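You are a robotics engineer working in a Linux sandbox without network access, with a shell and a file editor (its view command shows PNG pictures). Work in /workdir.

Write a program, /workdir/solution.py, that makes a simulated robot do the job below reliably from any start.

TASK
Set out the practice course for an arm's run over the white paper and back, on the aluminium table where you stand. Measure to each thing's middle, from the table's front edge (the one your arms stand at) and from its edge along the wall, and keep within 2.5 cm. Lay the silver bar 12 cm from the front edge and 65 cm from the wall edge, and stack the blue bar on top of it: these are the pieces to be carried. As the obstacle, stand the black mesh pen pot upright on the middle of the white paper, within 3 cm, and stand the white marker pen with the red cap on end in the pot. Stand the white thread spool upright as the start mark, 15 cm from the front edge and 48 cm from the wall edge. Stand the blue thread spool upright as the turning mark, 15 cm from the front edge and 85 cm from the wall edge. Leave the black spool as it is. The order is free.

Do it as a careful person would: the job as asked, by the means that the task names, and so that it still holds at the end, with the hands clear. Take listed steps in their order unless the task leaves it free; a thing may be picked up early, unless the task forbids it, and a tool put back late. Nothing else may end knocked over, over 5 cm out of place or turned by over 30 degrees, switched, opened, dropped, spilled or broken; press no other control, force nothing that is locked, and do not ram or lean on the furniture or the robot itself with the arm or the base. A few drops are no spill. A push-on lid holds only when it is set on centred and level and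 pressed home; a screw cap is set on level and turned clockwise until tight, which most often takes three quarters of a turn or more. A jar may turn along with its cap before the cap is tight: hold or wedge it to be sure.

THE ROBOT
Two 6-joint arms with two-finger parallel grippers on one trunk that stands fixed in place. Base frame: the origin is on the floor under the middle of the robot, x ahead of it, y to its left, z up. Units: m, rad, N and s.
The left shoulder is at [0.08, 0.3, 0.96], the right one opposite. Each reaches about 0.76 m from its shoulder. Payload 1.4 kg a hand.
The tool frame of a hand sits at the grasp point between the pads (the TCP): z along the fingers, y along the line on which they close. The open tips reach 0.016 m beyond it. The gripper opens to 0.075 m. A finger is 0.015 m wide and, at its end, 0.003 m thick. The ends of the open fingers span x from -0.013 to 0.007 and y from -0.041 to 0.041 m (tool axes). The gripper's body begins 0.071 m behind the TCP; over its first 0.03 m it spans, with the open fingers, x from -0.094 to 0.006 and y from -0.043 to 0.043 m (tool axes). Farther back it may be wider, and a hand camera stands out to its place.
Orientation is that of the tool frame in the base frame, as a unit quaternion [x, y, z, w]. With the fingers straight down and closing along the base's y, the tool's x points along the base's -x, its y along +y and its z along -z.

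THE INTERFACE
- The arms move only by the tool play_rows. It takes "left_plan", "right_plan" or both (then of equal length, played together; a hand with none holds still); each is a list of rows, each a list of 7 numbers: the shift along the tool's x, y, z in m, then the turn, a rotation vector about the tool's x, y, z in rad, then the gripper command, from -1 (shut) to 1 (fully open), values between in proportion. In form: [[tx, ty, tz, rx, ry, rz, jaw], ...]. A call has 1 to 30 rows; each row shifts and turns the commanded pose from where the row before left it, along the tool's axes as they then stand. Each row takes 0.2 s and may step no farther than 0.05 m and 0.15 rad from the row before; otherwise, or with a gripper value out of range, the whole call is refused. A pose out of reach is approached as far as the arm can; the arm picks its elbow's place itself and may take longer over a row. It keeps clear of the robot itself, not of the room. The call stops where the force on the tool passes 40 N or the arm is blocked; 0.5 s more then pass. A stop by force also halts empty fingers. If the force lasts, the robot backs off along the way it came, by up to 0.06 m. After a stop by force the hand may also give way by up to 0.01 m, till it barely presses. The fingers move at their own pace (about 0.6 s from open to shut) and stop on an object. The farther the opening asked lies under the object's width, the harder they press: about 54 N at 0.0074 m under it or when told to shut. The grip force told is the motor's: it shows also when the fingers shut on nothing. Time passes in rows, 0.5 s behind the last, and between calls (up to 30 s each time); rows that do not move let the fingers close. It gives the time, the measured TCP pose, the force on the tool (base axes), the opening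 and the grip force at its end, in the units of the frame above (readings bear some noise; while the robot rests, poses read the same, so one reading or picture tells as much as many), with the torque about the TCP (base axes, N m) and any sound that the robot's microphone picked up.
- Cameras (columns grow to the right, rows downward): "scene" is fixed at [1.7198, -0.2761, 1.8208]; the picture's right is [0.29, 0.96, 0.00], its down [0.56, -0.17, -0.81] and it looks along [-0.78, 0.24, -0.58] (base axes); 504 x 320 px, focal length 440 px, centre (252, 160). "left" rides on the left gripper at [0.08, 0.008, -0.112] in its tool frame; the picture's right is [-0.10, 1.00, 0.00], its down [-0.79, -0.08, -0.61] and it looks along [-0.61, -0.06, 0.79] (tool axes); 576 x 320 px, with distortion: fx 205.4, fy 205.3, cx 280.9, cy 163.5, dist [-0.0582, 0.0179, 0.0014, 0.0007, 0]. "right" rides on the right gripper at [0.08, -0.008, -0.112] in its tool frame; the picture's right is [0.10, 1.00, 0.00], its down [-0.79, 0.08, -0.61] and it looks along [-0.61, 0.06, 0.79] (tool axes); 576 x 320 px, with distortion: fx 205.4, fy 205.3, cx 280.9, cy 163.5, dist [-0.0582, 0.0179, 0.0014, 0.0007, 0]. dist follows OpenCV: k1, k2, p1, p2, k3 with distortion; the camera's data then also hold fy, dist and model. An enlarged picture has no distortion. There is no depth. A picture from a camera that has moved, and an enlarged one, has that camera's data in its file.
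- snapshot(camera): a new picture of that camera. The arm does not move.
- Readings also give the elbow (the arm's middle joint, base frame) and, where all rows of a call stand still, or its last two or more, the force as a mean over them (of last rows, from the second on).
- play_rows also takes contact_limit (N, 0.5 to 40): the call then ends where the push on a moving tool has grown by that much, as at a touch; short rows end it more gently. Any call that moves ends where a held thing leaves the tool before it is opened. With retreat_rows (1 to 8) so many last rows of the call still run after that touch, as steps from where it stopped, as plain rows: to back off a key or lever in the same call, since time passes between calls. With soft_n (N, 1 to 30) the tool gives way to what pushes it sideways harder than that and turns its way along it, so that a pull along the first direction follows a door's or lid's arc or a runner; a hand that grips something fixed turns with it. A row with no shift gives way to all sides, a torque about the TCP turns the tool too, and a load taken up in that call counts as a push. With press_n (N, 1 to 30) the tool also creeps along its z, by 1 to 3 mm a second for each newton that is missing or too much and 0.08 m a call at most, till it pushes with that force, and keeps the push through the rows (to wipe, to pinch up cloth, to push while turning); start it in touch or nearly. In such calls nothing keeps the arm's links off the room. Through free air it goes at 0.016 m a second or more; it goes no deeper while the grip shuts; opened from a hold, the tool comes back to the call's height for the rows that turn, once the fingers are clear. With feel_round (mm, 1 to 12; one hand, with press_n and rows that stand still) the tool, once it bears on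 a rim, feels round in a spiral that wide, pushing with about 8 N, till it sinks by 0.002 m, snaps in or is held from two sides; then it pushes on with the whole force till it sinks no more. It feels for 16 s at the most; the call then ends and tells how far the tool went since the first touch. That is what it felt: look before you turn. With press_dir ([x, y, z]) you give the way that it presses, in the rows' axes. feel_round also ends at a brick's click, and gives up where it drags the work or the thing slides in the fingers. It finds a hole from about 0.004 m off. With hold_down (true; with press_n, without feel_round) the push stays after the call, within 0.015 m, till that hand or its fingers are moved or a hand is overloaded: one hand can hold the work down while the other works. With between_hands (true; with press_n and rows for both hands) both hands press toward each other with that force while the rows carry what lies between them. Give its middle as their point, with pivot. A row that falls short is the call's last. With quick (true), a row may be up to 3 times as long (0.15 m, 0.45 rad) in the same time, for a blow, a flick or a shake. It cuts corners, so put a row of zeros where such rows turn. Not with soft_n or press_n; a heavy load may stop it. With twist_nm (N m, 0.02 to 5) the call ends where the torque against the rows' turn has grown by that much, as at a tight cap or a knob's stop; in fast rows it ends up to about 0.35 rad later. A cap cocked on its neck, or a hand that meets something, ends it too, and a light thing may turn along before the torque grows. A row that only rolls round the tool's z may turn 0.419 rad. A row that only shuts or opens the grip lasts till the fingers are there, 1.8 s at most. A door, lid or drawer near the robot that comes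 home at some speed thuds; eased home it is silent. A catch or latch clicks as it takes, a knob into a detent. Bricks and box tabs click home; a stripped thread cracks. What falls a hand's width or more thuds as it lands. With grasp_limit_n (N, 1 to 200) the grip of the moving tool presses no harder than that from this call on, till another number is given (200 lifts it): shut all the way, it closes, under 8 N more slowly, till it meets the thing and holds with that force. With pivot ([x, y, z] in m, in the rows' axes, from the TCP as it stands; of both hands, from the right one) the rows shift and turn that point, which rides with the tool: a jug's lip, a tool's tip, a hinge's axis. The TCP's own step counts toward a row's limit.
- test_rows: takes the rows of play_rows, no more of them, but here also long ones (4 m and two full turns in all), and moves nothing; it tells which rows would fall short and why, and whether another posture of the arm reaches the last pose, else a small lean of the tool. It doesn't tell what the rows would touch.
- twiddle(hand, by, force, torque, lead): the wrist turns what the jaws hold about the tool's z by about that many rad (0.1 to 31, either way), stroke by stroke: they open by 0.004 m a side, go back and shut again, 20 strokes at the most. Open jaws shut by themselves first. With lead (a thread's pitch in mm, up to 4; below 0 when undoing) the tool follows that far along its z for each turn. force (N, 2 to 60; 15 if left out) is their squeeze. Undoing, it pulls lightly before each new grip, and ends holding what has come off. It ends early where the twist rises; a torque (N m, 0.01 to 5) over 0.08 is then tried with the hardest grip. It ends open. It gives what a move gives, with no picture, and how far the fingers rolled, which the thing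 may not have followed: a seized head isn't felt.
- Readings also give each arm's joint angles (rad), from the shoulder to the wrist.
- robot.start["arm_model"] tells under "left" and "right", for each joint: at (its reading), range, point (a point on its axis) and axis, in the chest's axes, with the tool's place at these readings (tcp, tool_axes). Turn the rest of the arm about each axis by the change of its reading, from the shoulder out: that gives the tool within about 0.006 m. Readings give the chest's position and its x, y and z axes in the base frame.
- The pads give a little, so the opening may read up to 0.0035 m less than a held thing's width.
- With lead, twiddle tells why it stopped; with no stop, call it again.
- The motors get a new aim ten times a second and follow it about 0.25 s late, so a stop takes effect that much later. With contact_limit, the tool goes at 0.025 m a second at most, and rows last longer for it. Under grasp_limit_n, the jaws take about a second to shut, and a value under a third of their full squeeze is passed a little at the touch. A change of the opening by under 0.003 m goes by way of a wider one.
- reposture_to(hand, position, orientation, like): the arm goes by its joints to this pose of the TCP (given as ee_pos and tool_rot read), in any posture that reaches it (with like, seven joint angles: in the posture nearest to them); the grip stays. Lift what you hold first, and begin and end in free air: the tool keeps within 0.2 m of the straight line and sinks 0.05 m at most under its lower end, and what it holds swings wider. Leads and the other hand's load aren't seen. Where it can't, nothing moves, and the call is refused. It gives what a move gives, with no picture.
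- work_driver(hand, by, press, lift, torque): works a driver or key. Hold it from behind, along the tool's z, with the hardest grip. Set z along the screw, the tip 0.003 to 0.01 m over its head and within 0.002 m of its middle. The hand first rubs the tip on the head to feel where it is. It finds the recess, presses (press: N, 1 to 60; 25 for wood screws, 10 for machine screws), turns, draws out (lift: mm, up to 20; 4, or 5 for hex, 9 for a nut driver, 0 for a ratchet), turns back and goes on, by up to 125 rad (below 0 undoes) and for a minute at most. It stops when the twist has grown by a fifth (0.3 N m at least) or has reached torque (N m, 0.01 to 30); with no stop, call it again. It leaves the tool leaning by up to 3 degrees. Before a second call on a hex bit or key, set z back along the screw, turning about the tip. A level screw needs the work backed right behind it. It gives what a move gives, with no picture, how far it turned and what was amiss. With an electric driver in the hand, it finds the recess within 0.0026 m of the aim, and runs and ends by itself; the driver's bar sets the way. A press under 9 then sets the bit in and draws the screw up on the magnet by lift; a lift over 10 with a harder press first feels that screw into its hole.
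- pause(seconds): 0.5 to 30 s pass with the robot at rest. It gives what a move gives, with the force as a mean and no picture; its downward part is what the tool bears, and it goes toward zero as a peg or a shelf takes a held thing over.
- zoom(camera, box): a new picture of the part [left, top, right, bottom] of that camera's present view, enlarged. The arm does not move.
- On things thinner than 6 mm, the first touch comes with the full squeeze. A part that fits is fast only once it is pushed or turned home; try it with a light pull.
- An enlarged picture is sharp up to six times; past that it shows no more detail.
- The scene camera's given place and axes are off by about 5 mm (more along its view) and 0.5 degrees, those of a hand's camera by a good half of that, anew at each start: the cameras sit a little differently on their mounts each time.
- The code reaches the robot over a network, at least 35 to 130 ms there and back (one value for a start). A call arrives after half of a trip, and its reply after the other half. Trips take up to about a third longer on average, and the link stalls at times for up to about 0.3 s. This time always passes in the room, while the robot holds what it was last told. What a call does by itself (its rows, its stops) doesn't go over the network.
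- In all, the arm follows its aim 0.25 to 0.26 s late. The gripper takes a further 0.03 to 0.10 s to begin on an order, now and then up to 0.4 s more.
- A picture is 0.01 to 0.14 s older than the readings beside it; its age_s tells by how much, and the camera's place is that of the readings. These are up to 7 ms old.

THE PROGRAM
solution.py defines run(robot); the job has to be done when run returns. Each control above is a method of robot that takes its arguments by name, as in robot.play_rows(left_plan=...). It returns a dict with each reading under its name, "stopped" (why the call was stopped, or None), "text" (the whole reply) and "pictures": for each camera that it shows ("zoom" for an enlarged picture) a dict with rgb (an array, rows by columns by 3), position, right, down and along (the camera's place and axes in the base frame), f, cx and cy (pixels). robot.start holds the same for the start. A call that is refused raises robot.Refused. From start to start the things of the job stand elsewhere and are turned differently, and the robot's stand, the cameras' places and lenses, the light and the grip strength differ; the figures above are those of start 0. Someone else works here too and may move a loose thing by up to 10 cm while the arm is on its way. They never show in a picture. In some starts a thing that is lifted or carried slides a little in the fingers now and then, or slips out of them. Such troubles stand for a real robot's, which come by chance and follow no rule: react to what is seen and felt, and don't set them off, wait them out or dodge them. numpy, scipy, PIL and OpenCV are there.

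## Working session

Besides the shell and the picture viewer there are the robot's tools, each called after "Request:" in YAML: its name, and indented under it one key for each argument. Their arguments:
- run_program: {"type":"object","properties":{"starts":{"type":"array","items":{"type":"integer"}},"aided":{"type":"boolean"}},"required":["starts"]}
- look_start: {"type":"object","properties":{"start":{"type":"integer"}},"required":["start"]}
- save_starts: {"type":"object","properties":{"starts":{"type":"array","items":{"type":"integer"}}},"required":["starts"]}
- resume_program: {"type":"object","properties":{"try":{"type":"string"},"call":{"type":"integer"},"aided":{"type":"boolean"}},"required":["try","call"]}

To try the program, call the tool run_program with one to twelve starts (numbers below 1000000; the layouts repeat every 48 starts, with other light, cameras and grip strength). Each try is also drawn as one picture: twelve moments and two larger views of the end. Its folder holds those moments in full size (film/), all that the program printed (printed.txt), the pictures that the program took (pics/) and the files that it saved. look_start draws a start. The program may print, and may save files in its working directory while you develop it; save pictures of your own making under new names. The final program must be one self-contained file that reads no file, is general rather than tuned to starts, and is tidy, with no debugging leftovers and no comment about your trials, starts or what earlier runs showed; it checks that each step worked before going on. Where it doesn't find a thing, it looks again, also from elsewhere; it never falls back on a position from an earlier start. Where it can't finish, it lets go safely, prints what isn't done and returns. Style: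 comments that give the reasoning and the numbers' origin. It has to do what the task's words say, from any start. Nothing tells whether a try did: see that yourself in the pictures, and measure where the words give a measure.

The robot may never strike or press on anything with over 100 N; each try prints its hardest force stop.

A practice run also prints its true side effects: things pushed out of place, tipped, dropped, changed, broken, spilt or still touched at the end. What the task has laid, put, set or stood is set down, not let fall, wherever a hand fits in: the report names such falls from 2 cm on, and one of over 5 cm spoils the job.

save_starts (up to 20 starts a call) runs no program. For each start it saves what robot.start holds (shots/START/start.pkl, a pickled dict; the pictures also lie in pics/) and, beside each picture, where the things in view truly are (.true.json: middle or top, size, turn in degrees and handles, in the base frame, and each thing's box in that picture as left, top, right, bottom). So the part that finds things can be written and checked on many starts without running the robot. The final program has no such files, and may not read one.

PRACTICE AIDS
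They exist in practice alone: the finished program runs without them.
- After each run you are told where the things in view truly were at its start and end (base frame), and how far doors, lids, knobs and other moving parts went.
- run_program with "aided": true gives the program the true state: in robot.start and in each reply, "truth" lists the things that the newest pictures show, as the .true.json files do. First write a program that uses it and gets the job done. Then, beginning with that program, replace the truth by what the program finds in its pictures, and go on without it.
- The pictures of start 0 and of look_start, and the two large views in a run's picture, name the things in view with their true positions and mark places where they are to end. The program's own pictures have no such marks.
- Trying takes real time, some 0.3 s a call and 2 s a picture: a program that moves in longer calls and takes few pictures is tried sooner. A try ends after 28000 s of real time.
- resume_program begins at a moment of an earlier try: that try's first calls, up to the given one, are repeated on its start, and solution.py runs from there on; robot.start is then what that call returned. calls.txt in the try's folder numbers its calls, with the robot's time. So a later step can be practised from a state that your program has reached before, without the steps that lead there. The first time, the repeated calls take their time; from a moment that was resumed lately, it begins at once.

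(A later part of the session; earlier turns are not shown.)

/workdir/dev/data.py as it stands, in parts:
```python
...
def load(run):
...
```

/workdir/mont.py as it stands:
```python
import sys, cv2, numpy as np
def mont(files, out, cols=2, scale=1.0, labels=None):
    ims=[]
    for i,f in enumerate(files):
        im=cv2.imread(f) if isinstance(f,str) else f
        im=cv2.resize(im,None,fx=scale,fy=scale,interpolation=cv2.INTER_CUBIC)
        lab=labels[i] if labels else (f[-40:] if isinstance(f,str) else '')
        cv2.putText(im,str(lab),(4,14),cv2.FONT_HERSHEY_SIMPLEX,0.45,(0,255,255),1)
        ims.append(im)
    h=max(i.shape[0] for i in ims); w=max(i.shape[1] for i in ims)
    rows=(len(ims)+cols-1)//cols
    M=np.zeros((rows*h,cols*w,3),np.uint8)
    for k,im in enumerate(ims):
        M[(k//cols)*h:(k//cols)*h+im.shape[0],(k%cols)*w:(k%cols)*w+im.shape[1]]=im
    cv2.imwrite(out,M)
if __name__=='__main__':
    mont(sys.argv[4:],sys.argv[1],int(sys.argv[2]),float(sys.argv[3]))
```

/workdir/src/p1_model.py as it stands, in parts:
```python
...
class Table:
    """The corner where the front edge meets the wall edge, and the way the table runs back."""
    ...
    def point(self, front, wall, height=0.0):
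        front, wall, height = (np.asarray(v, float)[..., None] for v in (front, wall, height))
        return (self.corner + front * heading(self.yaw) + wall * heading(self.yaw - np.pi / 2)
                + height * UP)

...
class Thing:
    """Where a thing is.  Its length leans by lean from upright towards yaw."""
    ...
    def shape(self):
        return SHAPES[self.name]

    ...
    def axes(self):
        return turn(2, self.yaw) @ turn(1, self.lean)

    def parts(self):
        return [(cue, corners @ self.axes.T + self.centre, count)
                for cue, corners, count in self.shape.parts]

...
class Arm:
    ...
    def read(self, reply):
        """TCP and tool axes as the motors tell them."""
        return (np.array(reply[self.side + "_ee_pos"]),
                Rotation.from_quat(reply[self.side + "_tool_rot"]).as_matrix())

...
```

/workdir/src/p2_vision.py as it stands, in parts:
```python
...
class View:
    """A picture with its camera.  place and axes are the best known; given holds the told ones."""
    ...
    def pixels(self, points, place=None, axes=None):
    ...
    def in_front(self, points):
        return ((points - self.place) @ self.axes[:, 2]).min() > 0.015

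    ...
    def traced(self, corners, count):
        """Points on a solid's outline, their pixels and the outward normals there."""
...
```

```bash
cd /workdir; for s in 1 2 3 4 9 11 12; do echo == $s; grep -h "MOVE\|PEEK\|Trying" runs/010_start$s/dbg.txt | sed "s/off(ahead,side,up)//; s/'foot_top_z'/z/" | grep -v "PEEK gripped" | cut -c1-130; done
```

```text
== 1
#35 MOVE 0s left silver (0.361,0.649,-178) -> silver (0.120,0.650,-0) tilt 50/50 way 1 h3
  #58 PEEK above  [ 6.5  2.6 -4.1] {'yaw': -89.0, 'tilt': 0, z: [0.874, 0.899]}
  #64 PEEK lowered  [ 6.1  1.4 -1.1] {'yaw': -90.0, 'tilt': 1, z: [0.85, 0.875]}
#78 MOVE 0s left blue ba(0.238,0.411,128) -> blue ba(0.123,0.655,180,top) tilt 25/25 way 2 h5
  #104 PEEK above  [ 5.7  1.2 -0.5] {'yaw': 90.0, 'tilt': 0, z: [0.902, 0.928]}
  #107 PEEK lowered  [4.4 0.1 0.9] {'yaw': 90.0, 'tilt': 1, z: [0.875, 0.902]}
#121 MOVE 1s left marker(0.074,0.497,-149) -> marker(0.120,0.390,0) tilt 0/0 way 1 h3
  #144 PEEK above  [-1.2 -0.4 -0.7] {'yaw': 0.0, 'tilt': 3, z: [0.876, 0.901]}
  #146 PEEK lowered  [-1.5  0.5  0.7] {'yaw': 1.0, 'tilt': 2, z: [0.85, 0.87]}
#161 MOVE 0s left white s(0.103,0.812) -> white s(0.150,0.480) tilt 30/30 way 3 h8
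  #184 PEEK above  [0.7 1.6 6.2] {'yaw': 51.0, 'tilt': 1, z: [0.882, 0.974]}
  #186 PEEK lowered  [0.8 0.2 6.3] {'yaw': 51.0, 'tilt': 1, z: [0.855, 0.946]}
#200 MOVE 0s right pot(0.292,0.896) -> pot(0.357,0.647) tilt 65/65 way 1 h3
  #224 PEEK above  [10.4 -2.8 -0.4] {'yaw': -42.0, 'tilt': 4, z: [0.872, 0.978]}
  #229 PEEK lowered  [10.6 -1.2  0.5] {'yaw': -42.0, 'tilt': 7, z: [0.849, 0.958]}
#244 MOVE 0s right blue sp(0.161,0.935) -> blue sp(0.150,0.850) tilt 15/15 way 1 h3
  #264 PEEK above  [ 7.9 -0.9 -1. ] {'yaw': -3.0, 'tilt': 0, z: [0.879, 0.97]}
  #266 PEEK lowered  [ 7.  -1.2 -0.7] {'yaw': -3.0, 'tilt': 0, z: [0.85, 0.941]}
#280 MOVE 1s left marker(0.110,0.391,0) -> marker(0.150,0.390,0) tilt 50/50 way 1 h3
  #300 PEEK above  [ 7.4 -0.6  2.8] {'yaw': 1.0, 'tilt': 1, z: [0.882, 0.902]}
  #302 PEEK lowered  [7.2 0.3 3.5] {'yaw': 1.0, 'tilt': 1, z: [0.851, 0.87]}
#317 MOVE 0s left marker(0.153,0.392,0) -> marker(0.365,0.645,lean0) tilt 10/90 way 2 h23
  #342 PEEK above  [0.5 4.3 4.8] {'yaw': -28.0, 'tilt': 80, z: [0.986, 1.123]}
  #345 PEEK lowered  [-0.3  3.2  5. ] {'yaw': -27.0, 'tilt': 79, z: [0.854, 0.99]}
== 2
#35 MOVE 0s left marker(0.096,0.629,-128) -> marker(0.090,0.540,-45) tilt 5/5 way 1 h3
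  #56 PEEK above  [-3.7 -1.7  2.1] {'yaw': -44.0, 'tilt': 1, z: [0.88, 0.901]}
  #59 PEEK lowered  [-3.  -1.7  2.5] {'yaw': -44.0, 'tilt': 1, z: [0.85, 0.87]}
#74 MOVE 0s left silver (0.367,0.643,-178) -> silver (0.120,0.650,-0) tilt 55/55 way 1 h3
  #99 PEEK above  [0.1 2.4 1.9] {'yaw': -90.0, 'tilt': 1, z: [0.88, 0.906]}
  #102 PEEK lowered  [-0.   1.8  2.5] {'yaw': -90.0, 'tilt': 0, z: [0.85, 0.875]}
#116 MOVE 0s left blue ba(0.295,0.381,33) -> blue ba(0.121,0.656,180,top) tilt 50/50 way 2 h5
  #139 PEEK above  [1.6 3.2 2.1] {'yaw': -90.0, 'tilt': 1, z: [0.906, 0.931]}
  #142 PEEK lowered  [2.  2.2 2.1] {'yaw': -90.0, 'tilt': 0, z: [0.875, 0.9]}
#156 MOVE 0s left white s(0.138,0.758) -> white s(0.150,0.480) tilt 30/30 way 3 h10
  #183 PEEK above  [-3.5  3.4  2.7] {'yaw': -170.0, 'tilt': 2, z: [0.88, 0.973]}
  #185 PEEK lowered  [-2.7  3.3  3.3] {'yaw': -170.0, 'tilt': 3, z: [0.852, 0.946]}
#199 MOVE 1s right pot(0.253,0.890) -> pot(0.240,0.870) tilt 35/35 way 1 h3
  #222 PEEK above  [ 8.7  5.2 -0.7] {'yaw': -5.0, 'tilt': 4, z: [0.876, 0.98]}
  #228 PEEK lowered  [8.8 6.1 0.2] {'yaw': -5.0, 'tilt': 4, z: [0.849, 0.954]}
#243 MOVE 0s left pot(0.245,0.869) -> pot(0.352,0.635) tilt 65/65 way 1 h3
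  #265 PEEK above  [-2.4  6.5 -2.3] {'yaw': 4.0, 'tilt': 5, z: [0.871, 0.977]}
  #270 PEEK lowered  [-1.2  7.4 -1.4] {'yaw': 4.0, 'tilt': 7, z: [0.849, 0.958]}
#285 MOVE 0s right blue sp(0.216,0.994) -> blue sp(0.150,0.850) tilt 25/25 way 1 h3
  #309 PEEK above  [ 1.5  1.6 -2.6] {'yaw': 159.0, 'tilt': 0, z: [0.877, 0.968]}
  #314 PEEK lowered  [ 1.3  3.5 -1.5] {'yaw': 159.0, 'tilt': 1, z: [0.85, 0.941]}
#328 MOVE 0s left marker(0.086,0.543,-45) -> marker(0.346,0.623,lean0) tilt 15/95 way 2 h23
  #351 PEEK above  [-3.7  1.7 -1. ] {'yaw': -14.0, 'tilt': 80, z: [0.979, 1.115]}
  #356 PEEK lowered  [-4.   4.7 -1.2] {'yaw': -14.0, 'tilt': 81, z: [0.854, 0.99]}
#371 MOVE 35s left white s(0.149,0.481) -> white s(0.090,0.270) tilt 20/20 way 1 h3
  #393 PEEK above  [ 1.   6.8 -0.5] {'yaw': -142.0, 'tilt': 1, z: [0.876, 0.968]}
  #395 PEEK lowered  [ 0.9  7.  -0.6] {'yaw': -142.0, 'tilt': 1, z: [0.85, 0.941]}
#409 MOVE 0s left marker(-0.003,0.224,87) -> marker(0.275,0.602,lean0) tilt 10/90 way 3 h23
Trying again: no longer where it was: marker
  #421 PEEK lowered  [-350.8 -314.6  -16.5] {'yaw': -17.0, 'tilt': 67, z: [0.854, 0.985]}
#434 MOVE 0s left white s(0.088,0.267) -> white s(0.150,0.480) tilt 20/20 way 1 h3
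  #456 PEEK above  [1.9 5.2 0.9] {'yaw': -170.0, 'tilt': 1, z: [0.88, 0.972]}
  #458 PEEK lowered  [1.7 5.3 1.5] {'yaw': -170.0, 'tilt': 1, z: [0.85, 0.942]}
== 3
#32 MOVE 0s left silver (0.362,0.653,-178) -> silver (0.120,0.650,-0) tilt 50/50 way 1 h3
  #54 PEEK above  [-0.3  5.8  1.9] {'yaw': -90.0, 'tilt': 1, z: [0.878, 0.905]}
  #57 PEEK lowered  [-0.6  5.3  3.2] {'yaw': -90.0, 'tilt': 0, z: [0.85, 0.876]}
#67 MOVE 0s left blue ba(0.250,0.356,7) -> blue ba(0.118,0.647,-180,top) tilt 50/50 way 2 h7
  #86 PEEK above  [ 0.7  4.7 -1.4] {'yaw': -89.0, 'tilt': 1, z: [0.899, 0.925]}
  #91 PEEK lowered  [ 0.5  4.6 -0.6] {'yaw': -90.0, 'tilt': 1, z: [0.875, 0.902]}
#102 MOVE 1s left marker(0.114,0.515,69) -> marker(0.150,0.570,0) tilt 10/10 way 1 h3
  #121 PEEK above  [1.8 3.5 0.8] {'yaw': 0.0, 'tilt': 15, z: [0.877, 0.902]}
  #123 PEEK lowered  [1.  3.6 1.7] {'yaw': 0.0, 'tilt': 16, z: [0.848, 0.872]}
#135 MOVE 0s left white s(0.124,0.822) -> white s(0.150,0.480) tilt 30/30 way 3 h8
  #159 PEEK above  [-2.   2.4  4.1] {'yaw': 66.0, 'tilt': 1, z: [0.88, 0.971]}
  #162 PEEK lowered  [-1.8  2.7  4.7] {'yaw': 66.0, 'tilt': 1, z: [0.85, 0.941]}
#173 MOVE 0s left pot(0.251,0.935) -> pot(0.355,0.646) tilt 65/65 way 1 h3
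Trying again: no longer where it was: pot
  #182 PEEK lowered  [ 40.9   4.9 -70. ] {'yaw': -172.0, 'tilt': 0, z: [0.85, 0.948]}
#193 MOVE 0s left pot(0.251,0.935) -> pot(0.355,0.646) tilt 65/65 way 1 h3
  #216 PEEK above  [-6.   5.2  1.3] {'yaw': -159.0, 'tilt': 3, z: [0.879, 0.981]}
  #219 PEEK lowered  [-6.4  6.   2.7] {'yaw': -159.0, 'tilt': 3, z: [0.849, 0.953]}
#230 MOVE 0s right blue sp(0.140,1.100) -> blue sp(0.150,0.850) tilt 15/15 way 1 h3
  #248 PEEK above  [ 0.8  2.9 -0.5] {'yaw': 22.0, 'tilt': 2, z: [0.877, 0.969]}
  #251 PEEK lowered  [0.5 2.1 0.5] {'yaw': 22.0, 'tilt': 2, z: [0.85, 0.942]}
#262 MOVE 0s left marker(0.152,0.568,-1) -> marker(0.353,0.643,lean0) tilt 15/95 way 2 h23
  #284 PEEK above  [-8.3  4.1  3. ] {'yaw': -15.0, 'tilt': 80, z: [0.981, 1.118]}
  #286 PEEK lowered  [-9.7  4.   3.1] {'yaw': -16.0, 'tilt': 80, z: [0.856, 0.993]}
== 4
#38 MOVE 0s right silver (0.371,0.641,-177) -> silver (0.120,0.650,0) tilt 55/55 way 1 h3
  #68 PEEK above  [-1.5  0.8  2.2] {'yaw': -91.0, 'tilt': 1, z: [0.88, 0.906]}
  #71 PEEK lowered  [-1.8  2.3  3.1] {'yaw': -90.0, 'tilt': 1, z: [0.85, 0.876]}
#88 MOVE 0s left blue ba(0.250,0.345,153) -> blue ba(0.122,0.645,-179,top) tilt 45/45 way 2 h5
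Trying again: the left arm was stopped: stopped in row 2 (left hand): the held thing left the tool; the commanded pose is now the 
  #114 PEEK lowered  [ -7.6  -6.6 -38. ] {'yaw': 59.0, 'tilt': 0, z: [0.85, 0.875]}
#131 MOVE 0s left blue ba(0.248,0.347,149) -> blue ba(0.122,0.645,-179,top) tilt 50/50 way 2 h5
  #157 PEEK above  [-1.4  1.2  0.6] {'yaw': 89.0, 'tilt': 0, z: [0.902, 0.928]}
  #160 PEEK lowered  [-1.   1.3  0.5] {'yaw': 90.0, 'tilt': 1, z: [0.875, 0.902]}
#177 MOVE 1s left marker(0.089,0.421,-64) -> marker(0.150,0.390,0) tilt 15/15 way 1 h3
  #201 PEEK above  [-1.4 -1.6  0.4] {'yaw': 0.0, 'tilt': 1, z: [0.879, 0.899]}
  #203 PEEK lowered  [-1.8 -1.8  0.3] {'yaw': 0.0, 'tilt': 1, z: [0.85, 0.871]}
#221 MOVE 0s left white s(0.100,0.836) -> white s(0.150,0.480) tilt 40/40 way 3 h8
Trying again: no longer where it was: white spool
  #236 PEEK lowered  [ 92.9 -43.7 -74.8] {'yaw': -157.0, 'tilt': 0, z: [0.85, 0.94]}
#252 MOVE 0s right white s(0.106,0.915) -> white s(0.150,0.480) tilt 45/45 way 3 h8
  #280 PEEK above  [-1.2  2.  -4.1] {'yaw': -128.0, 'tilt': 1, z: [0.871, 0.963]}
  #286 PEEK lowered  [-1.1  2.3 -1.4] {'yaw': -128.0, 'tilt': 1, z: [0.85, 0.941]}
#304 MOVE 0s right pot(0.415,0.928) -> pot(0.355,0.647) tilt 60/60 way 1 h3
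  #332 PEEK above  [-0.5  3.5 -0.6] {'yaw': -138.0, 'tilt': 1, z: [0.875, 0.975]}
  #337 PEEK lowered  [0.6 3.6 0.1] {'yaw': -137.0, 'tilt': 3, z: [0.849, 0.953]}
#355 MOVE 0s right blue sp(0.166,1.017) -> blue sp(0.150,0.850) tilt 15/15 way 1 h3
  #380 PEEK above  [-2.3  1.5  1.9] {'yaw': -31.0, 'tilt': 1, z: [0.879, 0.971]}
  #382 PEEK lowered  [-1.9  1.   1.8] {'yaw': -31.0, 'tilt': 1, z: [0.852, 0.943]}
#399 MOVE 0s left marker(0.153,0.389,0) -> marker(0.356,0.641,lean0) tilt 15/95 way 3 h23
  #429 PEEK above  [-4.9 -2.1 -1.9] {'yaw': -25.0, 'tilt': 79, z: [0.975, 1.111]}
  #433 PEEK lowered  [-5.5 -2.3 -0.1] {'yaw': -25.0, 'tilt': 81, z: [0.854, 0.99]}
== 9
#32 MOVE 0s left silver (0.360,0.648,-178) -> silver (0.120,0.650,-0) tilt 40/40 way 1 h3
  #52 PEEK above  [0.7 4.  4.9] {'yaw': -88.0, 'tilt': 1, z: [0.882, 0.909]}
  #55 PEEK lowered  [0.4 3.9 4.5] {'yaw': -88.0, 'tilt': 1, z: [0.85, 0.877]}
#65 MOVE 0s left blue ba(0.286,0.391,13) -> blue ba(0.122,0.650,-178,top) tilt 50/50 way 2 h5
  #84 PEEK above  [-0.7  3.1 -2.9] {'yaw': -88.0, 'tilt': 1, z: [0.9, 0.926]}
  #89 PEEK lowered  [-1.9  1.5 -1.5] {'yaw': -88.0, 'tilt': 0, z: [0.875, 0.9]}
#100 MOVE 0s left white s(0.095,0.825) -> white s(0.150,0.480) tilt 25/25 way 3 h8
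  #124 PEEK above  [-3.   3.5  7.4] {'yaw': 30.0, 'tilt': 1, z: [0.884, 0.976]}
  #127 PEEK lowered  [-4.2  2.8  7.5] {'yaw': 31.0, 'tilt': 1, z: [0.852, 0.943]}
#137 MOVE 1s right pot(0.391,0.877) -> pot(0.300,0.810) tilt 55/55 way 1 h3
  #155 PEEK above  [ 1.5  5.3 -2. ] {'yaw': 110.0, 'tilt': 0, z: [0.875, 0.974]}
  #159 PEEK lowered  [ 2.3  6.3 -0. ] {'yaw': 110.0, 'tilt': 1, z: [0.85, 0.95]}
#171 MOVE 0s left pot(0.303,0.804) -> pot(0.352,0.640) tilt 55/55 way 1 h3
  #192 PEEK above  [-4.5 -4.6 -0.1] {'yaw': 132.0, 'tilt': 5, z: [0.876, 0.983]}
  #198 PEEK lowered  [-4.6 -2.5  2. ] {'yaw': 132.0, 'tilt': 7, z: [0.849, 0.958]}
#210 MOVE 0s right blue sp(0.153,0.915) -> blue sp(0.150,0.850) tilt 15/15 way 1 h3
  #228 PEEK above  [ 0.7  2.3 -2. ] {'yaw': -48.0, 'tilt': 5, z: [0.876, 0.971]}
  #231 PEEK lowered  [0.9 1.7 0. ] {'yaw': -48.0, 'tilt': 5, z: [0.849, 0.944]}
#242 MOVE 0s left marker(0.174,0.579,19) -> marker(0.343,0.644,lean0) tilt 15/95 way 2 h23
Trying again: the left arm was stopped: stopped in row 2 (left hand): the held thing left the tool; the commanded pose is now the 
  #259 PEEK lowered  [ -0.3  -5.  -21.8] {'yaw': 20.0, 'tilt': 54, z: [0.844, 0.872]}
#270 MOVE 0s left marker(0.173,0.586,20) -> marker(0.150,0.570,-22) tilt 20/20 way 1 h3
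  #289 PEEK above  [-1.5  0.1 -0.2] {'yaw': -21.0, 'tilt': 55, z: [0.875, 0.903]}
  #292 PEEK lowered  [-1.3 -0.2  0.5] {'yaw': -22.0, 'tilt': 55, z: [0.844, 0.871]}
#304 MOVE 0s left marker(0.151,0.572,-22) -> marker(0.333,0.638,lean0) tilt 15/95 way 2 h23
  #324 PEEK above  [-8.   2.7  4.1] {'yaw': -20.0, 'tilt': 84, z: [0.982, 1.12]}
  #326 PEEK lowered  [-8.6  3.4  4.6] {'yaw': -22.0, 'tilt': 84, z: [0.853, 0.991]}
== 11
#32 MOVE 0s left silver (0.361,0.651,-178) -> silver (0.120,0.650,-0) tilt 50/50 way 1 h3
  #54 PEEK above  [ 0.8 -0.7  2.1] {'yaw': -90.0, 'tilt': 1, z: [0.879, 0.907]}
  #57 PEEK lowered  [ 1.7 -1.   2.7] {'yaw': -89.0, 'tilt': 1, z: [0.85, 0.877]}
#67 MOVE 0s left blue ba(0.279,0.384,28) -> blue ba(0.121,0.649,180,top) tilt 50/50 way 2 h5
  #87 PEEK above  [-0.5 -0.8 -0.6] {'yaw': -90.0, 'tilt': 1, z: [0.903, 0.928]}
  #90 PEEK lowered  [-1.4 -1.   0.6] {'yaw': -90.0, 'tilt': 1, z: [0.875, 0.902]}
#101 MOVE 0s left white s(0.097,0.770) -> white s(0.150,0.480) tilt 20/20 way 3 h8
  #121 PEEK above  [ 1.2 -2.5  0.8] {'yaw': -77.0, 'tilt': 1, z: [0.876, 0.967]}
  #123 PEEK lowered  [ 1.7 -3.6  0.1] {'yaw': -77.0, 'tilt': 1, z: [0.85, 0.941]}
#134 MOVE 2s right pot(0.275,0.935) -> pot(0.270,0.930) tilt 30/30 way 1 h3
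  #154 PEEK above  [ 2.6 -2.7  3.8] {'yaw': -173.0, 'tilt': 2, z: [0.883, 0.984]}
  #157 PEEK lowered  [ 2.3 -0.4  4.3] {'yaw': -173.0, 'tilt': 2, z: [0.85, 0.951]}
#168 MOVE 0s left pot(0.273,0.929) -> pot(0.360,0.646) tilt 65/65 way 1 h3
  #189 PEEK above  [ 5.2 -0.8  4.5] {'yaw': -159.0, 'tilt': 7, z: [0.875, 0.986]}
  #192 PEEK lowered  [ 5.5 -0.   6.1] {'yaw': -158.0, 'tilt': 8, z: [0.848, 0.96]}
#204 MOVE 55s right blue sp(0.126,0.996) -> blue sp(0.150,0.850) tilt 15/15 way 1 h3
  #222 PEEK above  [ 0.7 -3.2  1.2] {'yaw': 129.0, 'tilt': 0, z: [0.879, 0.97]}
  #224 PEEK lowered  [ 0.7 -3.6  0.4] {'yaw': 129.0, 'tilt': 0, z: [0.85, 0.941]}
== 12
#32 MOVE 1s left marker(0.058,0.667,-150) -> marker(0.150,0.570,-22) tilt 5/5 way 1 h3
  #51 PEEK above  [11.3 -8.2  2. ] {'yaw': -22.0, 'tilt': 2, z: [0.88, 0.9]}
  #53 PEEK lowered  [11.5 -7.6  2.3] {'yaw': -22.0, 'tilt': 2, z: [0.851, 0.871]}
#65 MOVE 0s left silver (0.366,0.659,-177) -> silver (0.120,0.650,0) tilt 45/45 way 1 h3
  #84 PEEK above  [-1.  -6.  -4.6] {'yaw': -92.0, 'tilt': 0, z: [0.874, 0.899]}
  #89 PEEK lowered  [-0.3 -6.6 -2.2] {'yaw': -91.0, 'tilt': 1, z: [0.85, 0.877]}
#100 MOVE 77s left white s(0.109,0.782) -> white s(0.150,0.480) tilt 15/15 way 2 h5
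  #119 PEEK above  [  5.3 -11.2 -19.3] {'yaw': -42.0, 'tilt': 2, z: [0.858, 0.951]}
  #124 PEEK lowered  [  6.  -10.1 -18.3] {'yaw': -42.0, 'tilt': 2, z: [0.85, 0.942]}
#134 MOVE 80s left pot(0.298,0.875) -> pot(0.369,0.655) tilt 55/55 way 1 h3
  #155 PEEK above  [ 5.8 -9.4  0.5] {'yaw': -157.0, 'tilt': 2, z: [0.88, 0.981]}
  #158 PEEK lowered  [ 6.3 -7.4  2.3] {'yaw': -157.0, 'tilt': 2, z: [0.85, 0.951]}
#169 MOVE 91s right blue sp(0.159,1.046) -> blue sp(0.150,0.850) tilt 20/20 way 1 h3
  #188 PEEK above  [ 1.1  1.4 -1.8] {'yaw': 102.0, 'tilt': 1, z: [0.873, 0.964]}
  #190 PEEK lowered  [ 1.5  0.9 -2.4] {'yaw': 102.0, 'tilt': 1, z: [0.85, 0.941]}
#201 MOVE 88s left marker(0.166,0.546,-21) -> marker(0.372,0.659,lean0) tilt 10/90 way 2 h23
  #222 PEEK above  [ 4.9 -7.  -3.5] {'yaw': -26.0, 'tilt': 99, z: [0.975, 1.112]}
  #227 PEEK lowered  [  5.4 -10.2  -1.1] {'yaw': -27.0, 'tilt': 98, z: [0.854, 0.99]}
#250 MOVE 0s left silver (0.132,0.564,150) -> silver (0.120,0.650,0) tilt 10/10 way 1 h3
  #270 PEEK above  [ 3.8 -5.5  0.5] {'yaw': -91.0, 'tilt': 1, z: [0.88, 0.907]}
  #272 PEEK lowered  [ 4.3 -5.3  1. ] {'yaw': -91.0, 'tilt': 1, z: [0.85, 0.877]}
#294 MOVE 0s left blue ba(0.304,0.414,122) -> blue ba(0.150,0.390,22) tilt 30/30 way 1 h3
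  #313 PEEK above  [-24.1 -33.5  -0.4] {'yaw': -77.0, 'tilt': 2, z: [0.877, 0.904]}
  #316 PEEK lowered  [-24.  -31.9   2. ] {'yaw': -76.0, 'tilt': 2, z: [0.85, 0.876]}
#338 MOVE 0s left blue ba(0.130,0.393,13) -> blue ba(0.122,0.652,180,top) tilt 40/40 way 3 h14
Trying again: no longer where it was: blue bar
  #348 PEEK lowered  [ 99.3 -58.2 -72.2] {'yaw': -77.0, 'tilt': 0, z: [0.85, 0.875]}
#369 MOVE 0s left blue ba(0.210,0.429,13) -> blue ba(0.122,0.652,180,top) tilt 10/10 way 4 h12
Trying again: the left arm was stopped: stopped in row 3 (left hand): the held thing left the tool; the commanded pose is now the 
  #387 PEEK lowered  [  6.8 -13.  -25.7] {'yaw': -77.0, 'tilt': 0, z: [0.85, 0.875]}
#408 MOVE 0s left blue ba(0.208,0.432,14) -> blue ba(0.122,0.652,180,top) tilt 10/10 way 4 h5
  #432 PEEK above  [ 6.4 -5.8  2.7] {'yaw': -92.0, 'tilt': 1, z: [0.907, 0.934]}
  #435 PEEK lowered  [ 5.7 -5.4  2.7] {'yaw': -92.0, 'tilt': 1, z: [0.875, 0.902]}
```

```bash
cd /workdir; python3 - <<'E'
import pickle
for s,ns in ((0,(160,161,162)),(7,(233,234)),(8,(119,120,121,122))):
  L=pickle.load(open(f'/workdir/runs/010_start{s}/log.pkl','rb'))
  for n,tool,k,o,_ in L:
    if tool=='play_rows' and n in ns: print(s,n,o['stopped'],o['text'][:o['text'].find('time:')],o['left_joint angles'],o['left_ee_pos'],len(k['left_plan']))
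E
python3 - <<'E'
import pickle
s=pickle.load(open('/workdir/shots/0/start.pkl','rb'))
print(s['arm_model']['left']['range'])
E
```

```text
0 160 None  [-0.063, 0.463, 0.0, 1.363, 1.374, 1.388, -2.007] [0.4533, 0.3339, 0.9474] 3
0 161 None  [-0.105, 0.319, 0.0, 1.436, 1.499, 1.311, -2.053] [0.4058, 0.3312, 0.9791] 8
0 162 None  [-0.105, 0.291, 0.0, 1.456, 1.515, 1.3, -2.051] [0.3972, 0.3285, 0.9834] 6
7 233 None  [-0.349, 0.431, 0.0, 1.429, 1.349, 1.744, 2.009] [0.4249, 0.4212, 0.9418] 3
7 234 None  [-0.312, 0.286, 0.0, 1.485, 1.478, 1.824, 2.049] [0.3827, 0.4081, 0.9778] 8
8 119 None  [0.188, 1.035, 0.0, 0.415, 1.562, 2.552, 1.292] [0.5696, 0.3192, 0.9824] 9
8 120 None  [0.208, 0.929, 0.0, 0.576, 1.504, 2.553, 1.307] [0.5604, 0.3121, 0.9928] 3
8 121 None  [0.208, 0.929, 0.0, 0.578, 1.515, 2.553, 1.307] [0.5583, 0.3128, 0.9929] 3
8 122 None  [0.208, 0.956, 0.0, 0.546, 1.539, 2.555, 1.323] [0.5586, 0.3124, 0.9871] 3
[[-2.58309, 3.01942], [-1.53589, 2.05949], [0.0, 0.0], [0.03491, 3.05433], [-1.53589, 1.53589], [0.03491, 3.10669], [-2.05949, 2.05949]]
```

```bash
cd /workdir; sed -n '/^#168 MOVE/,/^#204/p' runs/010_start11/dbg.txt | cut -c1-200;  sed -n '/^#328 MOVE/,/^#371/p' runs/010_start2/dbg.txt | cut -c1-250 | tail -18;  grep MAP runs/010_start2/dbg.txt | cut -c1-40
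```

```text
#168 MOVE 0s left pot(0.273,0.929) -> pot(0.360,0.646) tilt 65/65 way 1 h3
  #169 l go [ 0.566 -0.126  1.009] y-33 t65 err(ahead,side,up)[-1.5  1.7  5.9] [0.4 0.5] F[-4.5  3.6 -0.7] w33.4 g0  
  #176 aim corr [-0.7 -1.1  0. ] 0.0
  #177 l go [ 0.586 -0.14   0.971] y-33 t65 err(ahead,side,up)[-2.  -0.5 -0. ] [ 0.3 -0.3] F[-4.1  3.9 -0.2] w33.4 g0  
  #178 l go [ 0.599 -0.149  0.946] y-33 t65 err(ahead,side,up)[ 2.8 -3.   1.6] [-0.3  0.6] F[-11.5  10.1  -1.7] w33.4 g0  
  #179 l go [ 0.599 -0.149  0.946] y-33 t65 err(ahead,side,up)[ 2.3 -1.1 -4. ] [-0.2  0.3] F[-1.1  0.5 -0.4] w33.4 g0  
  #180 l go [ 0.599 -0.149  0.946] y-33 t65 err(ahead,side,up)[ 1.6 -0.5 -4.2] [-0.2  0.1] F[-4.9  4.2 -0.5] w33.4 g0  
  #181 l go [ 0.599 -0.149  0.946] y-33 t65 err(ahead,side,up)[ 1.2  0.1 -3.2] [-0.2  0.1] F[ 6.2 -6.8  0.5] w33.4 g0  
  #182 l fingers 0.000 -> w11.2 grip 54.9 z0.9436 F[ 3.1 -3.1  0.9]
  #183 PEEK gripped off(ahead,side,up) [-3.5  2.2  3.4] {'yaw': 178.0, 'tilt': 2, 'foot_top_z': [0.849, 0.951]}
  #184 l go [ 0.6   -0.148  0.974] y-33 t65 err(ahead,side,up)[-7.   1.5 -6.9] [-0.1 -2.4] F[-4.9  3.5 -2.7] w7.3 g55  
  #185 l go [ 0.6   -0.148  0.974] y-33 t65 err(ahead,side,up)[-0.5  1.5  4.5] [0.2 0.1] F[ 3.5 -3.7  1.3] w7.3 g55  
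  #186 l go [0.678 0.14  0.974] y-18 t65 err(ahead,side,up)[ -0.7  -1.6 -18.7] [ 0.4 -1.5] F[ 4.3 -1.9 -1.8] w7.3 g56  
  #187 l go [0.678 0.14  0.974] y-18 t65 err(ahead,side,up)[-1.7  0.1 -7. ] [-0.2 -0.8] F[-0.1 -0.2 -4.1] w7.3 g55  
  #188 l go [0.678 0.14  0.974] y-18 t65 err(ahead,side,up)[-0.9  0.2 -0.5] [-0.1 -0. ] F[-0.6 -1.5 -3.2] w7.3 g55  
  #189 PEEK above off(ahead,side,up) [ 5.2 -0.8  4.5] {'yaw': -159.0, 'tilt': 7, 'foot_top_z': [0.875, 0.986]}
  #190 l go [0.678 0.14  0.942] y-18 t65 err(ahead,side,up)[ 2.8  0.3 26.2] [0.1 2.7] F[ 0.2 -0.1  0.8] w7.3 g55  CL
  #191 l go [0.678 0.14  0.942] y-18 t65 err(ahead,side,up)[1.1 0.3 2.9] [0.1 0.5] F[-7.   2.  -0.6] w7.3 g54  CL
  #192 PEEK lowered off(ahead,side,up) [ 5.5 -0.   6.1] {'yaw': -158.0, 'tilt': 8, 'foot_top_z': [0.848, 0.96]}
  #193 l fingers 0.034 -> w34.2 grip 0.1 z0.9452 F[0.  0.2 0.6]
  #194 l go [0.641 0.152 1.008] y-18 t65 err(ahead,side,up)[ 6.6 -0.4 -5.7] [0.  0.6] F[ 7.8 -2.7 -0.7] w34.2 g0  
  #195 l go [0.641 0.152 1.008] y-18 t65 err(ahead,side,up)[-0.8 -0.5 -2.8] [ 0.1 -0.4] F[ 3.8 -1.9 -1.4] w34.2 g0  
  #196 l go [0.64  0.152 1.04 ] y-18 t65 err(ahead,side,up)[-2.1  0.4 -5.1] [ 0.2 -0.6] F[-0.8 -0.1 -3. ] w34.2 g0  
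  #197 l go [0.168 0.468 1.03 ] y57 t15 err(ahead,side,up)[1.  0.9 2.4] [-0.3  0.5] F[-0.1 -1.3 -2.8] w34.2 g0  
  #198 l fingers 0.075 -> w75.1 grip 0.1 z1.0330 F[ 0.4 -1.5 -1.9]
#204 MAP 2s paper(0.352,0.645) black s(0.290,0.249) blue sp(0.126,0.996) blue ba(0.121,0.649,178,top) marker(0.125,0.589,-163) white s(0.153,0.479) silver (0.121,0.649,180) pot(0.497,0.695,34,lean90) 
  #346 l go [0.482 0.153 0.897] y-45 t15 err(ahead,side,up)[-0.  -0.6 -2.6] [-0.3 -0.2] F[ 0.4  0.9 -1.9] w19.0 g59  
  #347 l go [0.679 0.079 1.102] y-19 t85 err(ahead,side,up)[-4.9  1.8 14. ] [0.1 0.7] F[-1.2  0.8  0.1] w18.8 g57  
  #348 l go [0.679 0.079 1.102] y-19 t85 err(ahead,side,up)[ 0.8  0.4 -0.6] [-0.  0.] F[-5.7  3.  -1.7] w18.8 g58  
  #349 l go [0.703 0.111 1.102] y-16 t95 err(ahead,side,up)[ 1.1 -4.7  7.6] [0.1 0.5] F[ 4.6 -1.6  1.8] w18.8 g58  
  #350 l go [0.703 0.111 1.102] y-16 t95 err(ahead,side,up)[0.3 0.3 1. ] [0.2 0.5] F[ 0.1 -0.2  2.1] w18.8 g58  
  #351 PEEK above off(ahead,side,up) [-3.7  1.7 -1. ] {'yaw': -14.0, 'tilt': 80, 'foot_top_z': [0.979, 1.115]}
  #352 l go [0.703 0.111 0.972] y-16 t95 err(ahead,side,up)[1.8 0.4 6.9] [-0.2  0.9] F[-0.8 -0.3  2.7] w18.8 g58  CL
  #353 l go [0.703 0.111 0.972] y-16 t95 err(ahead,side,up)[1.1 0.3 6.6] [0.  1.1] F[ 0.3 -0.2  1.4] w18.8 g58  CL
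  #354 l go [0.703 0.111 0.972] y-16 t95 err(ahead,side,up)[0.4 0.6 6.5] [-0.2  1.4] F[-0.7  0.6  2.6] w18.8 g58  CL
  #355 l go [0.703 0.111 0.972] y-16 t95 err(ahead,side,up)[ 0.2 -0.5  6.1] [-0.2  1.4] F[-1.1  0.2  3.5] w18.8 g58  CL
  #356 PEEK lowered off(ahead,side,up) [-4.   4.7 -1.2] {'yaw': -14.0, 'tilt': 81, 'foot_top_z': [0.854, 0.99]}
  #357 l fingers 0.050 -> w50.0 grip 0.1 z0.9625 F[1.9 0.  0.1]
  #358 l go [0.65  0.127 1.014] y-16 t93 err(ahead,side,up)[  1.6  -1.5 -20.6] [-0.2 -2.1] F[ 3.3 -2.  -0.7] w50.0 g0  
  #359 l go [0.65  0.127 1.014] y-16 t93 err(ahead,side,up)[-0.2  0.5 -3.4] [ 0.3 -0.7] F[ 4.1 -0.2 -2.2] w50.0 g0  
  #360 l go [0.65  0.128 1.04 ] y-16 t93 err(ahead,side,up)[-2.2  0.2 -4.5] [-0.1 -0.3] F[-0.5 -0.1 -1.8] w50.0 g0  
  #361 l go [0.168 0.468 1.03 ] y57 t15 err(ahead,side,up)[-1.6 -0.8  1.6] [0.  0.4] F[-0.3 -3.1 -3.2] w50.0 g0  
  #362 l fingers 0.075 -> w74.7 grip 0.0 z1.0316 F[-0.8 -2.3 -2.8]
#371 MAP 4s black s(0.288,0.245) blue sp(0.150,0.850) blue ba(0.123,0.660,179,top) white s(0.149,0.481) silver (0.121,0.656,180) paper(0.264,0.607) marker(0.243,0.541,109) pot(0.275,0.602) 
#35 MAP 15s paper(0.360,0.637) black s(0
#74 MAP 0s paper(0.360,0.637) black s(0.
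#116 MAP 3s paper(0.352,0.635) black s(0
#156 MAP 0s paper(0.352,0.635) black s(0
#199 MAP 0s paper(0.352,0.635) black s(0
#243 MAP 0s paper(0.352,0.635) black s(0
#285 MAP 0s paper(0.335,0.628) black s(0
#328 MAP 0s paper(0.335,0.628) black s(0
#371 MAP 4s black s(0.288,0.245) blue sp
#409 MAP 3s black s(0.288,0.245) blue sp
#434 MAP 2s black s(0.289,0.245) blue sp
#483 MAP 6s black s(0.288,0.245) blue sp
```

```bash
cd /workdir; grep "MAP" runs/010_start12/dbg.txt | cut -c1-250; echo; grep -m1 MAP runs/010_start8/dbg.txt; python3 - <<'E'
import pickle,numpy as np
np.set_printoptions(precision=1,suppress=True,linewidth=200)
for s in (0,1,2,3,4,6,7,8,9,10,11,12):
  L=pickle.load(open(f'/workdir/runs/010_start{s}/log.pkl','rb'))
  v=[x for x in L if x[1]=='view' and x[3]['table']][0][3]
  tr={}
  for x in L[:45]:
    if x[1] in('zoom',):
      for t in x[3].get('truth',[]): 
        k=t['name']+str(t.get('size',[0])[0]); tr.setdefault(k,t)
  top=[t for t in tr.values() if 'top' in t and 'table' in t['name']][0]['top']
  c=np.array([top[0]-.5095,top[1]+.598])
  out=[]
  for n,k in (('white spool','part-used thread spool0.057'),('blue spool','part-used thread spool0.045'),('pot','pen pot0.08'),('silver bar','raw aluminium bar0.025'),('black spool','thread spool0.071')):
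    if n in v['things'] and k in tr: out.append(n[:5]+str(1000*(v['things'][n][1][:2]-tr[k]['centre'][:2])))
  print(s,'corner',1000*(v['table'][0][:2]-c),'yaw %.1f'%np.degrees(v['table'][1]),*out)
  print('    L',np.degrees(v['arms']['left'][0]),'R',np.degrees(v['arms']['right'][0]),'cam',v['place'].round(2))
E
```

```text
#32 MAP 13s paper(0.368,0.651) black s(0.290,0.258) blue sp(0.158,1.046) blue ba(0.304,0.412,122) marker(0.058,0.667,-150) white s(0.110,0.782) pot(0.298,0.875) silver (0.366,0.659,-177) 
#65 MAP 0s paper(0.370,0.652) black s(0.291,0.259) blue sp(0.159,1.046) blue ba(0.304,0.414,122) marker(0.155,0.575,-22) white s(0.109,0.782) pot(0.298,0.875) silver (0.366,0.659,-177) 
#100 MAP 2s paper(0.369,0.655) black s(0.291,0.259) blue sp(0.159,1.046) blue ba(0.304,0.414,122) marker(0.155,0.575,-22) white s(0.109,0.782) pot(0.298,0.875) silver (0.420,1.197,-40) 
#134 MAP 3s paper(0.369,0.655) black s(0.291,0.258) blue sp(0.159,1.046) blue ba(0.304,0.414,122) white s(0.144,0.487) pot(0.298,0.875) marker(0.166,0.546,-21) silver (0.418,1.196,-38) 
#169 MAP 2s paper(0.370,0.655) black s(0.291,0.259) blue sp(0.159,1.046) blue ba(0.304,0.414,122) marker(0.166,0.546,-21) white s(0.144,0.487) pot(0.372,0.659) silver (0.420,1.196,-40) 
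#201 MAP 2s paper(0.369,0.655) black s(0.291,0.259) blue sp(0.150,0.843) blue ba(0.304,0.414,122) marker(0.166,0.546,-21) white s(0.144,0.487) pot(0.372,0.659) silver (0.418,1.196,-38) 
#250 MAP 5s paper(0.371,0.660) black s(0.291,0.258) blue sp(0.150,0.843) blue ba(0.304,0.414,122) white s(0.144,0.487) pot(0.369,0.660) silver (0.132,0.564,150) marker(0.383,0.664,40,lean29) 
#294 MAP 5s paper(0.371,0.660) black s(0.291,0.259) blue sp(0.150,0.843) blue ba(0.304,0.414,122) white s(0.144,0.487) pot(0.369,0.660) silver (0.122,0.652,180) marker(0.383,0.664,40,lean29) 
#338 MAP 3s paper(0.371,0.660) black s(0.291,0.258) blue sp(0.150,0.843) blue ba(0.130,0.393,13) white s(0.144,0.487) pot(0.369,0.660) silver (0.122,0.652,180) marker(0.383,0.664,40,lean29) 
#369 MAP 4s paper(0.371,0.660) black s(0.291,0.258) blue sp(0.150,0.843) white s(0.145,0.487) pot(0.369,0.660) silver (0.122,0.652,180) blue ba(0.210,0.429,13) marker(0.383,0.664,40,lean29) 
#408 MAP 3s paper(0.371,0.660) black s(0.291,0.258) blue sp(0.150,0.843) blue ba(0.208,0.432,14) white s(0.145,0.487) pot(0.369,0.660) silver (0.122,0.652,180) marker(0.383,0.664,40,lean29) 
#457 MAP 4s paper(0.371,0.660) black s(0.291,0.258) blue sp(0.150,0.843) blue ba(0.126,0.654,179,top) white s(0.144,0.487) pot(0.369,0.660) silver (0.122,0.652,180) marker(0.383,0.664,40,lean29) 

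#35 MAP 14s paper(0.359,0.636) black s(0.285,0.253) blue sp(0.135,1.035) blue ba(0.298,0.371,71) marker(0.126,0.557,158) white s(0.086,0.761) pot(0.289,0.918) silver (0.357,0.639,-178) 
0 corner [-4.9  2.4] yaw 0.1 white[-2.   1.6] blue [-1.  -1.3] pot[-1.4  1.8] silve[-2.1  2. ]
    L [ 0.6 -0.2  0.6  0.1  1.6 -1. ] R [-0.4 -0.1  0.8 -0.1 -0.3  3.1] cam [ 1.7 -0.3  1.8]
1 corner [-10.5   1.4] yaw -0.2 white[-8.2 -3.3] blue [-7.9 -4.7] pot[-7.2 -5.1] silve[-6.6 -4.6] black[-4.3 -4.4]
    L [ 0.2  0.3 -0.4  1.2 -0.6 -2.1] R [-0.6  0.7 -0.8  3.4  0.5  1.4] cam [ 1.1 -0.7  2. ]
2 corner [-0.4 -9.3] yaw -0.3 white[-1.5 -4.1] blue [-2.1 -6.3] pot[-1.9 -5.8] silve[-0.7 -6.2]
    L [ 0.3 -1.3  1.7 -2.3 -0.7 -0.2] R [-0.8  0.6  0.   1.6 -0.   1.2] cam [ 1.3 -0.8  1.8]
3 corner [-4.7  1.8] yaw -0.1 white[-1.5 -2.8] blue [-2.1 -3.9] pot[-2.  -3.6] silve[-1.4 -3.4] black[ 0.1 -3.5]
    L [ 0.3 -0.  -0.5 -0.2 -0.   2.4] R [-0.   0.3 -0.2  0.6  1.1 -0.1] cam [ 0.4 -0.6  2. ]
4 corner [-2.3  4. ] yaw 0.1 white[ 1.9 -1.3] blue [ 3.  -2.4] pot[ 3.6 -1.4] silve[2.9 0.4]
    L [-0.  -0.2  0.1 -0.7  0.3  1.8] R [ 0.3 -0.3  0.4 -0.8  1.  -1.3] cam [ 1.1 -0.8  2. ]
6 corner [15.  -4.7] yaw -0.7 white[ 5.7 -3.2] blue [ 3.7 -6.5] pot[ 6.  -5.3] silve[ 7.8 -4.4]
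    L [ 0.8 -0.5  0.6 -3.6  0.7  0.2] R [-0.7  1.  -1.2  0.4  0.1 -0.5] cam [1.7 0.4 1.8]
7 corner [-2.3  2.9] yaw -0.4 white[-4.2 -3.4] blue [-5.2 -6. ] pot[-3.1 -4.7] silve[-2.1 -4. ] black[ 0.4 -2.6]
    L [-0.1  0.1 -0.5  0.6 -1.1  0. ] R [-0.2  0.2  0.2  1.4  1.6  1. ] cam [1.7 0.1 1.9]
8 corner [  3.6 -11.2] yaw -0.4 white[ 1.1 -4.6] blue [ 0.2 -6.5] pot[ 1.8 -6.7] silve[ 2.7 -7.5]
    L [ 0.5 -1.6  1.2 -4.  -2.5  2.7] R [-0.8  0.4 -0.6  1.1 -0.  -3.3] cam [ 1.3 -0.7  1.8]
9 corner [2.5 1. ] yaw -0.4 white[ 0.2 -2.2] blue [-0.3 -3.7] pot[ 0.1 -4.5] silve[ 1.2 -3.4]
    L [ 0.8 -0.7  0.7 -1.9  1.   0.2] R [-0.8  0.9 -0.9  1.3 -1.1 -4.5] cam [1.7 0.2 1.9]
10 corner [-11.8  10.6] yaw 0.5 white[-0.6  1.8] blue [0.9 2. ] pot[-0.5  3.8] silve[-1.8  4.3] black[-3.3  7.9]
    L [-0.6  1.4 -1.   3.5  0.3  2.4] R [ 0.8 -0.5  0.6 -0.9  1.3  2.2] cam [ 1.  -0.7  2. ]
11 corner [-5.2  5.2] yaw -0.1 white[-1.2  2.4] blue [-1.6  1.2] pot[-1.4  0.8] silve[-0.6  1.4] black[0.8 3.2]
    L [-0.   0.2 -0.2  0.8  0.4 -2.2] R [-0.6  0.4 -0.1  0.7 -0.9  3.5] cam [ 0.7 -0.8  1.9]
12 corner [-15.4  16. ] yaw 0.0 white[-1.6  3.8] blue [1.3 4.8] pot[1.4 5.7] silve[-2.4  6.4]
    L [-0.8  0.5 -0.4  2.1  1.3  0.5] R [ 1.2 -1.7  1.8 -3.9  1.1 -0.5] cam [1.7 0.6 1.8]
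```

```bash
cd /workdir; cat dev/data.py; cat > dev/rl.py <<'E'
"""load logged views of a run"""
import pickle,glob,sys,numpy as np,cv2
for f in sorted(glob.glob('/workdir/src/p*.py')): exec(open(f).read())
np.set_printoptions(precision=3,suppress=True,linewidth=200)
TN={'raw aluminium bar':'silver bar','finished anodised bar':'blue bar','pen pot':'pot','marker pen':'marker','sheet of paper':'paper','thread spool':'black spool'}
def tname(t):
    if t['name']=='part-used thread spool': return 'white spool' if sorted(t['size'])[0]>0.05 else 'blue spool'
    return TN.get(t['name'])
def views(run):
    L=pickle.load(open(f'/workdir/runs/{run}/log.pkl','rb')); out=[]; tr={}
    for x in L:
        if x[1] in('zoom','snapshot'):
            for t in x[3].get('truth',[]):
                if tname(t): tr[tname(t)]=t
                elif 'table top' in t['name']: tr['table']=t
        if x[1]=='view': out.append((x[0],x[2],x[3],dict(tr)))
    return out
def mkview(run,name,d):
    rgb=cv2.imread(f'/workdir/runs/{run}/{name}.jpg')[...,::-1]
    v=View(dict(rgb=rgb,right=d['axes'][:,0],down=d['axes'][:,1],along=d['axes'][:,2],position=d['place'],f=d['focal'][0],fy=d['focal'][1],cx=d['middle'][0],cy=d['middle'][1],dist=d['distortion']))
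    v.given=d['given']; v.blind=np.unpackbits(d['blind'])[:rgb.shape[0]*rgb.shape[1]].reshape(rgb.shape[:2]).copy()
    return v
def things(d): return {k:Thing(*t) for k,t in d['things'].items()}
def draw(v,ths,table=None,scale=1,crop=None,blind=True):
    im=v.rgb[...,::-1].clip(0,255).astype(np.uint8).copy()
    if blind: im[v.blind>0]=(im[v.blind>0]*0.7+[40,0,40]).astype(np.uint8)
    im=cv2.resize(im,None,fx=scale,fy=scale,interpolation=cv2.INTER_CUBIC)
    dot=lambda p,c:[cv2.circle(im,tuple(np.round((q+.5)*scale-.5).astype(int).tolist()),0 if scale<2 else 1,c,-1) for q in p if abs(q).max()<5000]
    for t in ths:
        for cue,c,n in t.parts():
            if v.in_front(c): dot(v.traced(c,n)[1],(0,255,0))
    if table:
        for pts in (table.point(0,np.arange(0,1.2,.02)),table.point(np.arange(0,.5,.02),0)):
            dot(v.pixels(pts[(pts-v.place)@v.axes[:,2]>.03]),(0,0,255))
    if crop is not None:
        c,r=crop; p=((v.pixels(c)+.5)*scale).astype(int); im=im[max(0,p[1]-r):p[1]+r,max(0,p[0]-r):p[0]+r]
    return im
E
python3 - <<'E'
exec(open('/workdir/dev/rl.py').read())
run='010_start12'
V=views(run)
n,name,d,tr=[x for x in V if x[0]==100][0]
v=mkview(run,name,d); print(v.size)
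cv2.imwrite('view/a.png',draw(v,things(d).values(),Table(*d['table'])))
E
```

```text
import sys,pickle,glob,time,numpy as np,cv2
sys.path.insert(0,'/workdir')
from mont import mont
src=''.join(open(f).read() for f in sorted(glob.glob('/workdir/src/p*.py')))
exec(compile(src,'src','exec'))
np.set_printoptions(precision=3,suppress=True,linewidth=170)
def tname(t):
    n=t['name']
    if n=='part-used thread spool': return 'white spool' if t['size'][0]>.05 or t['size'][1]>.05 else 'blue spool'
    return {'raw aluminium bar':'silver bar','aluminium table top':'table','finished anodised bar':'blue bar','pen pot':'pot','sheet of paper':'paper','marker pen':'marker','thread spool':'black spool'}.get(n)
def things_of(truth):
    o={}
    for t in truth:
        n=tname(t)
        if n is None: continue
        if n=='table': o[n]=Table(np.array([t['top'][0]-.5095,t['top'][1]+.598,.85]),0.); continue
        yaw=np.radians(t.get('yaw') or 0)+(np.pi/2 if 'bar' in n else 0)
        if n=='paper': c=np.array(t['corners']); yaw=np.arctan2(*(c[1]-c[0])[1::-1])-np.pi/2
        o[n]=resting(n,t['centre'],yaw,LYING*(n in('marker','blue bar','silver bar')))
    return o
def load(run):
    log=pickle.load(open(run+'/log.pkl','rb')); tiles=[];close=[];hands=[];prev=None;last=None;T=None
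    arms={s:Arm(s,log[0][2]['arm_model'][s]) for s in('left','right')}
    for n,a,o in log:
        if n=='note': prev=a; continue
        if 'left_ee_pos' in o: last=o
        if n=='start': T=things_of(o['truth'])
        if 'truth' in o:
            for k,v in things_of(o['truth']).items(): T.setdefault(k,v)
        if n=='snapshot' and a['camera']=='scene': pass
        elif n=='snapshot': hands.append((o['pictures'][a['camera']],arms[a['camera']],last))
        if n=='zoom': (tiles if prev=='tile' else close).append(o['pictures']['zoom'])
    return tiles,close,hands,T,arms
def draw(view,things,scale=1):
    im=cv2.resize(view.rgb[...,::-1].clip(0,255).astype(np.uint8),None,fx=scale,fy=scale,interpolation=cv2.INTER_CUBIC)
    for t in things:
        for cue,c,n in t.parts():
            if view.in_front(c):
                for u in view.traced(c,n)[1]:
                    if np.abs(u).max()<5000: cv2.circle(im,tuple(np.round((u+.5)*scale-.5).astype(int)),0 if scale<2 else 1,(0,255,0),-1)
    return im
RUNS=sorted(glob.glob('/workdir/runs/00[56]_start*'))
RUNS7=sorted(glob.glob('/workdir/runs/007_start*'))
def loadcal(run):
    tiles,close,hands,T,arms=load(run); v=stitch(tiles); c=pickle.load(open(run+'/cal.pkl','rb'))
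    v.place,v.axes=c['scene']
    for s,a in arms.items(): a.offsets,a.mount=c['arms'][s]
    return v,[HandView(*h) for h in hands],{n:Thing(*a[:3],LYING*bool(a[3])) for n,a in c['things'].items()},T,arms
[1022  518]
```

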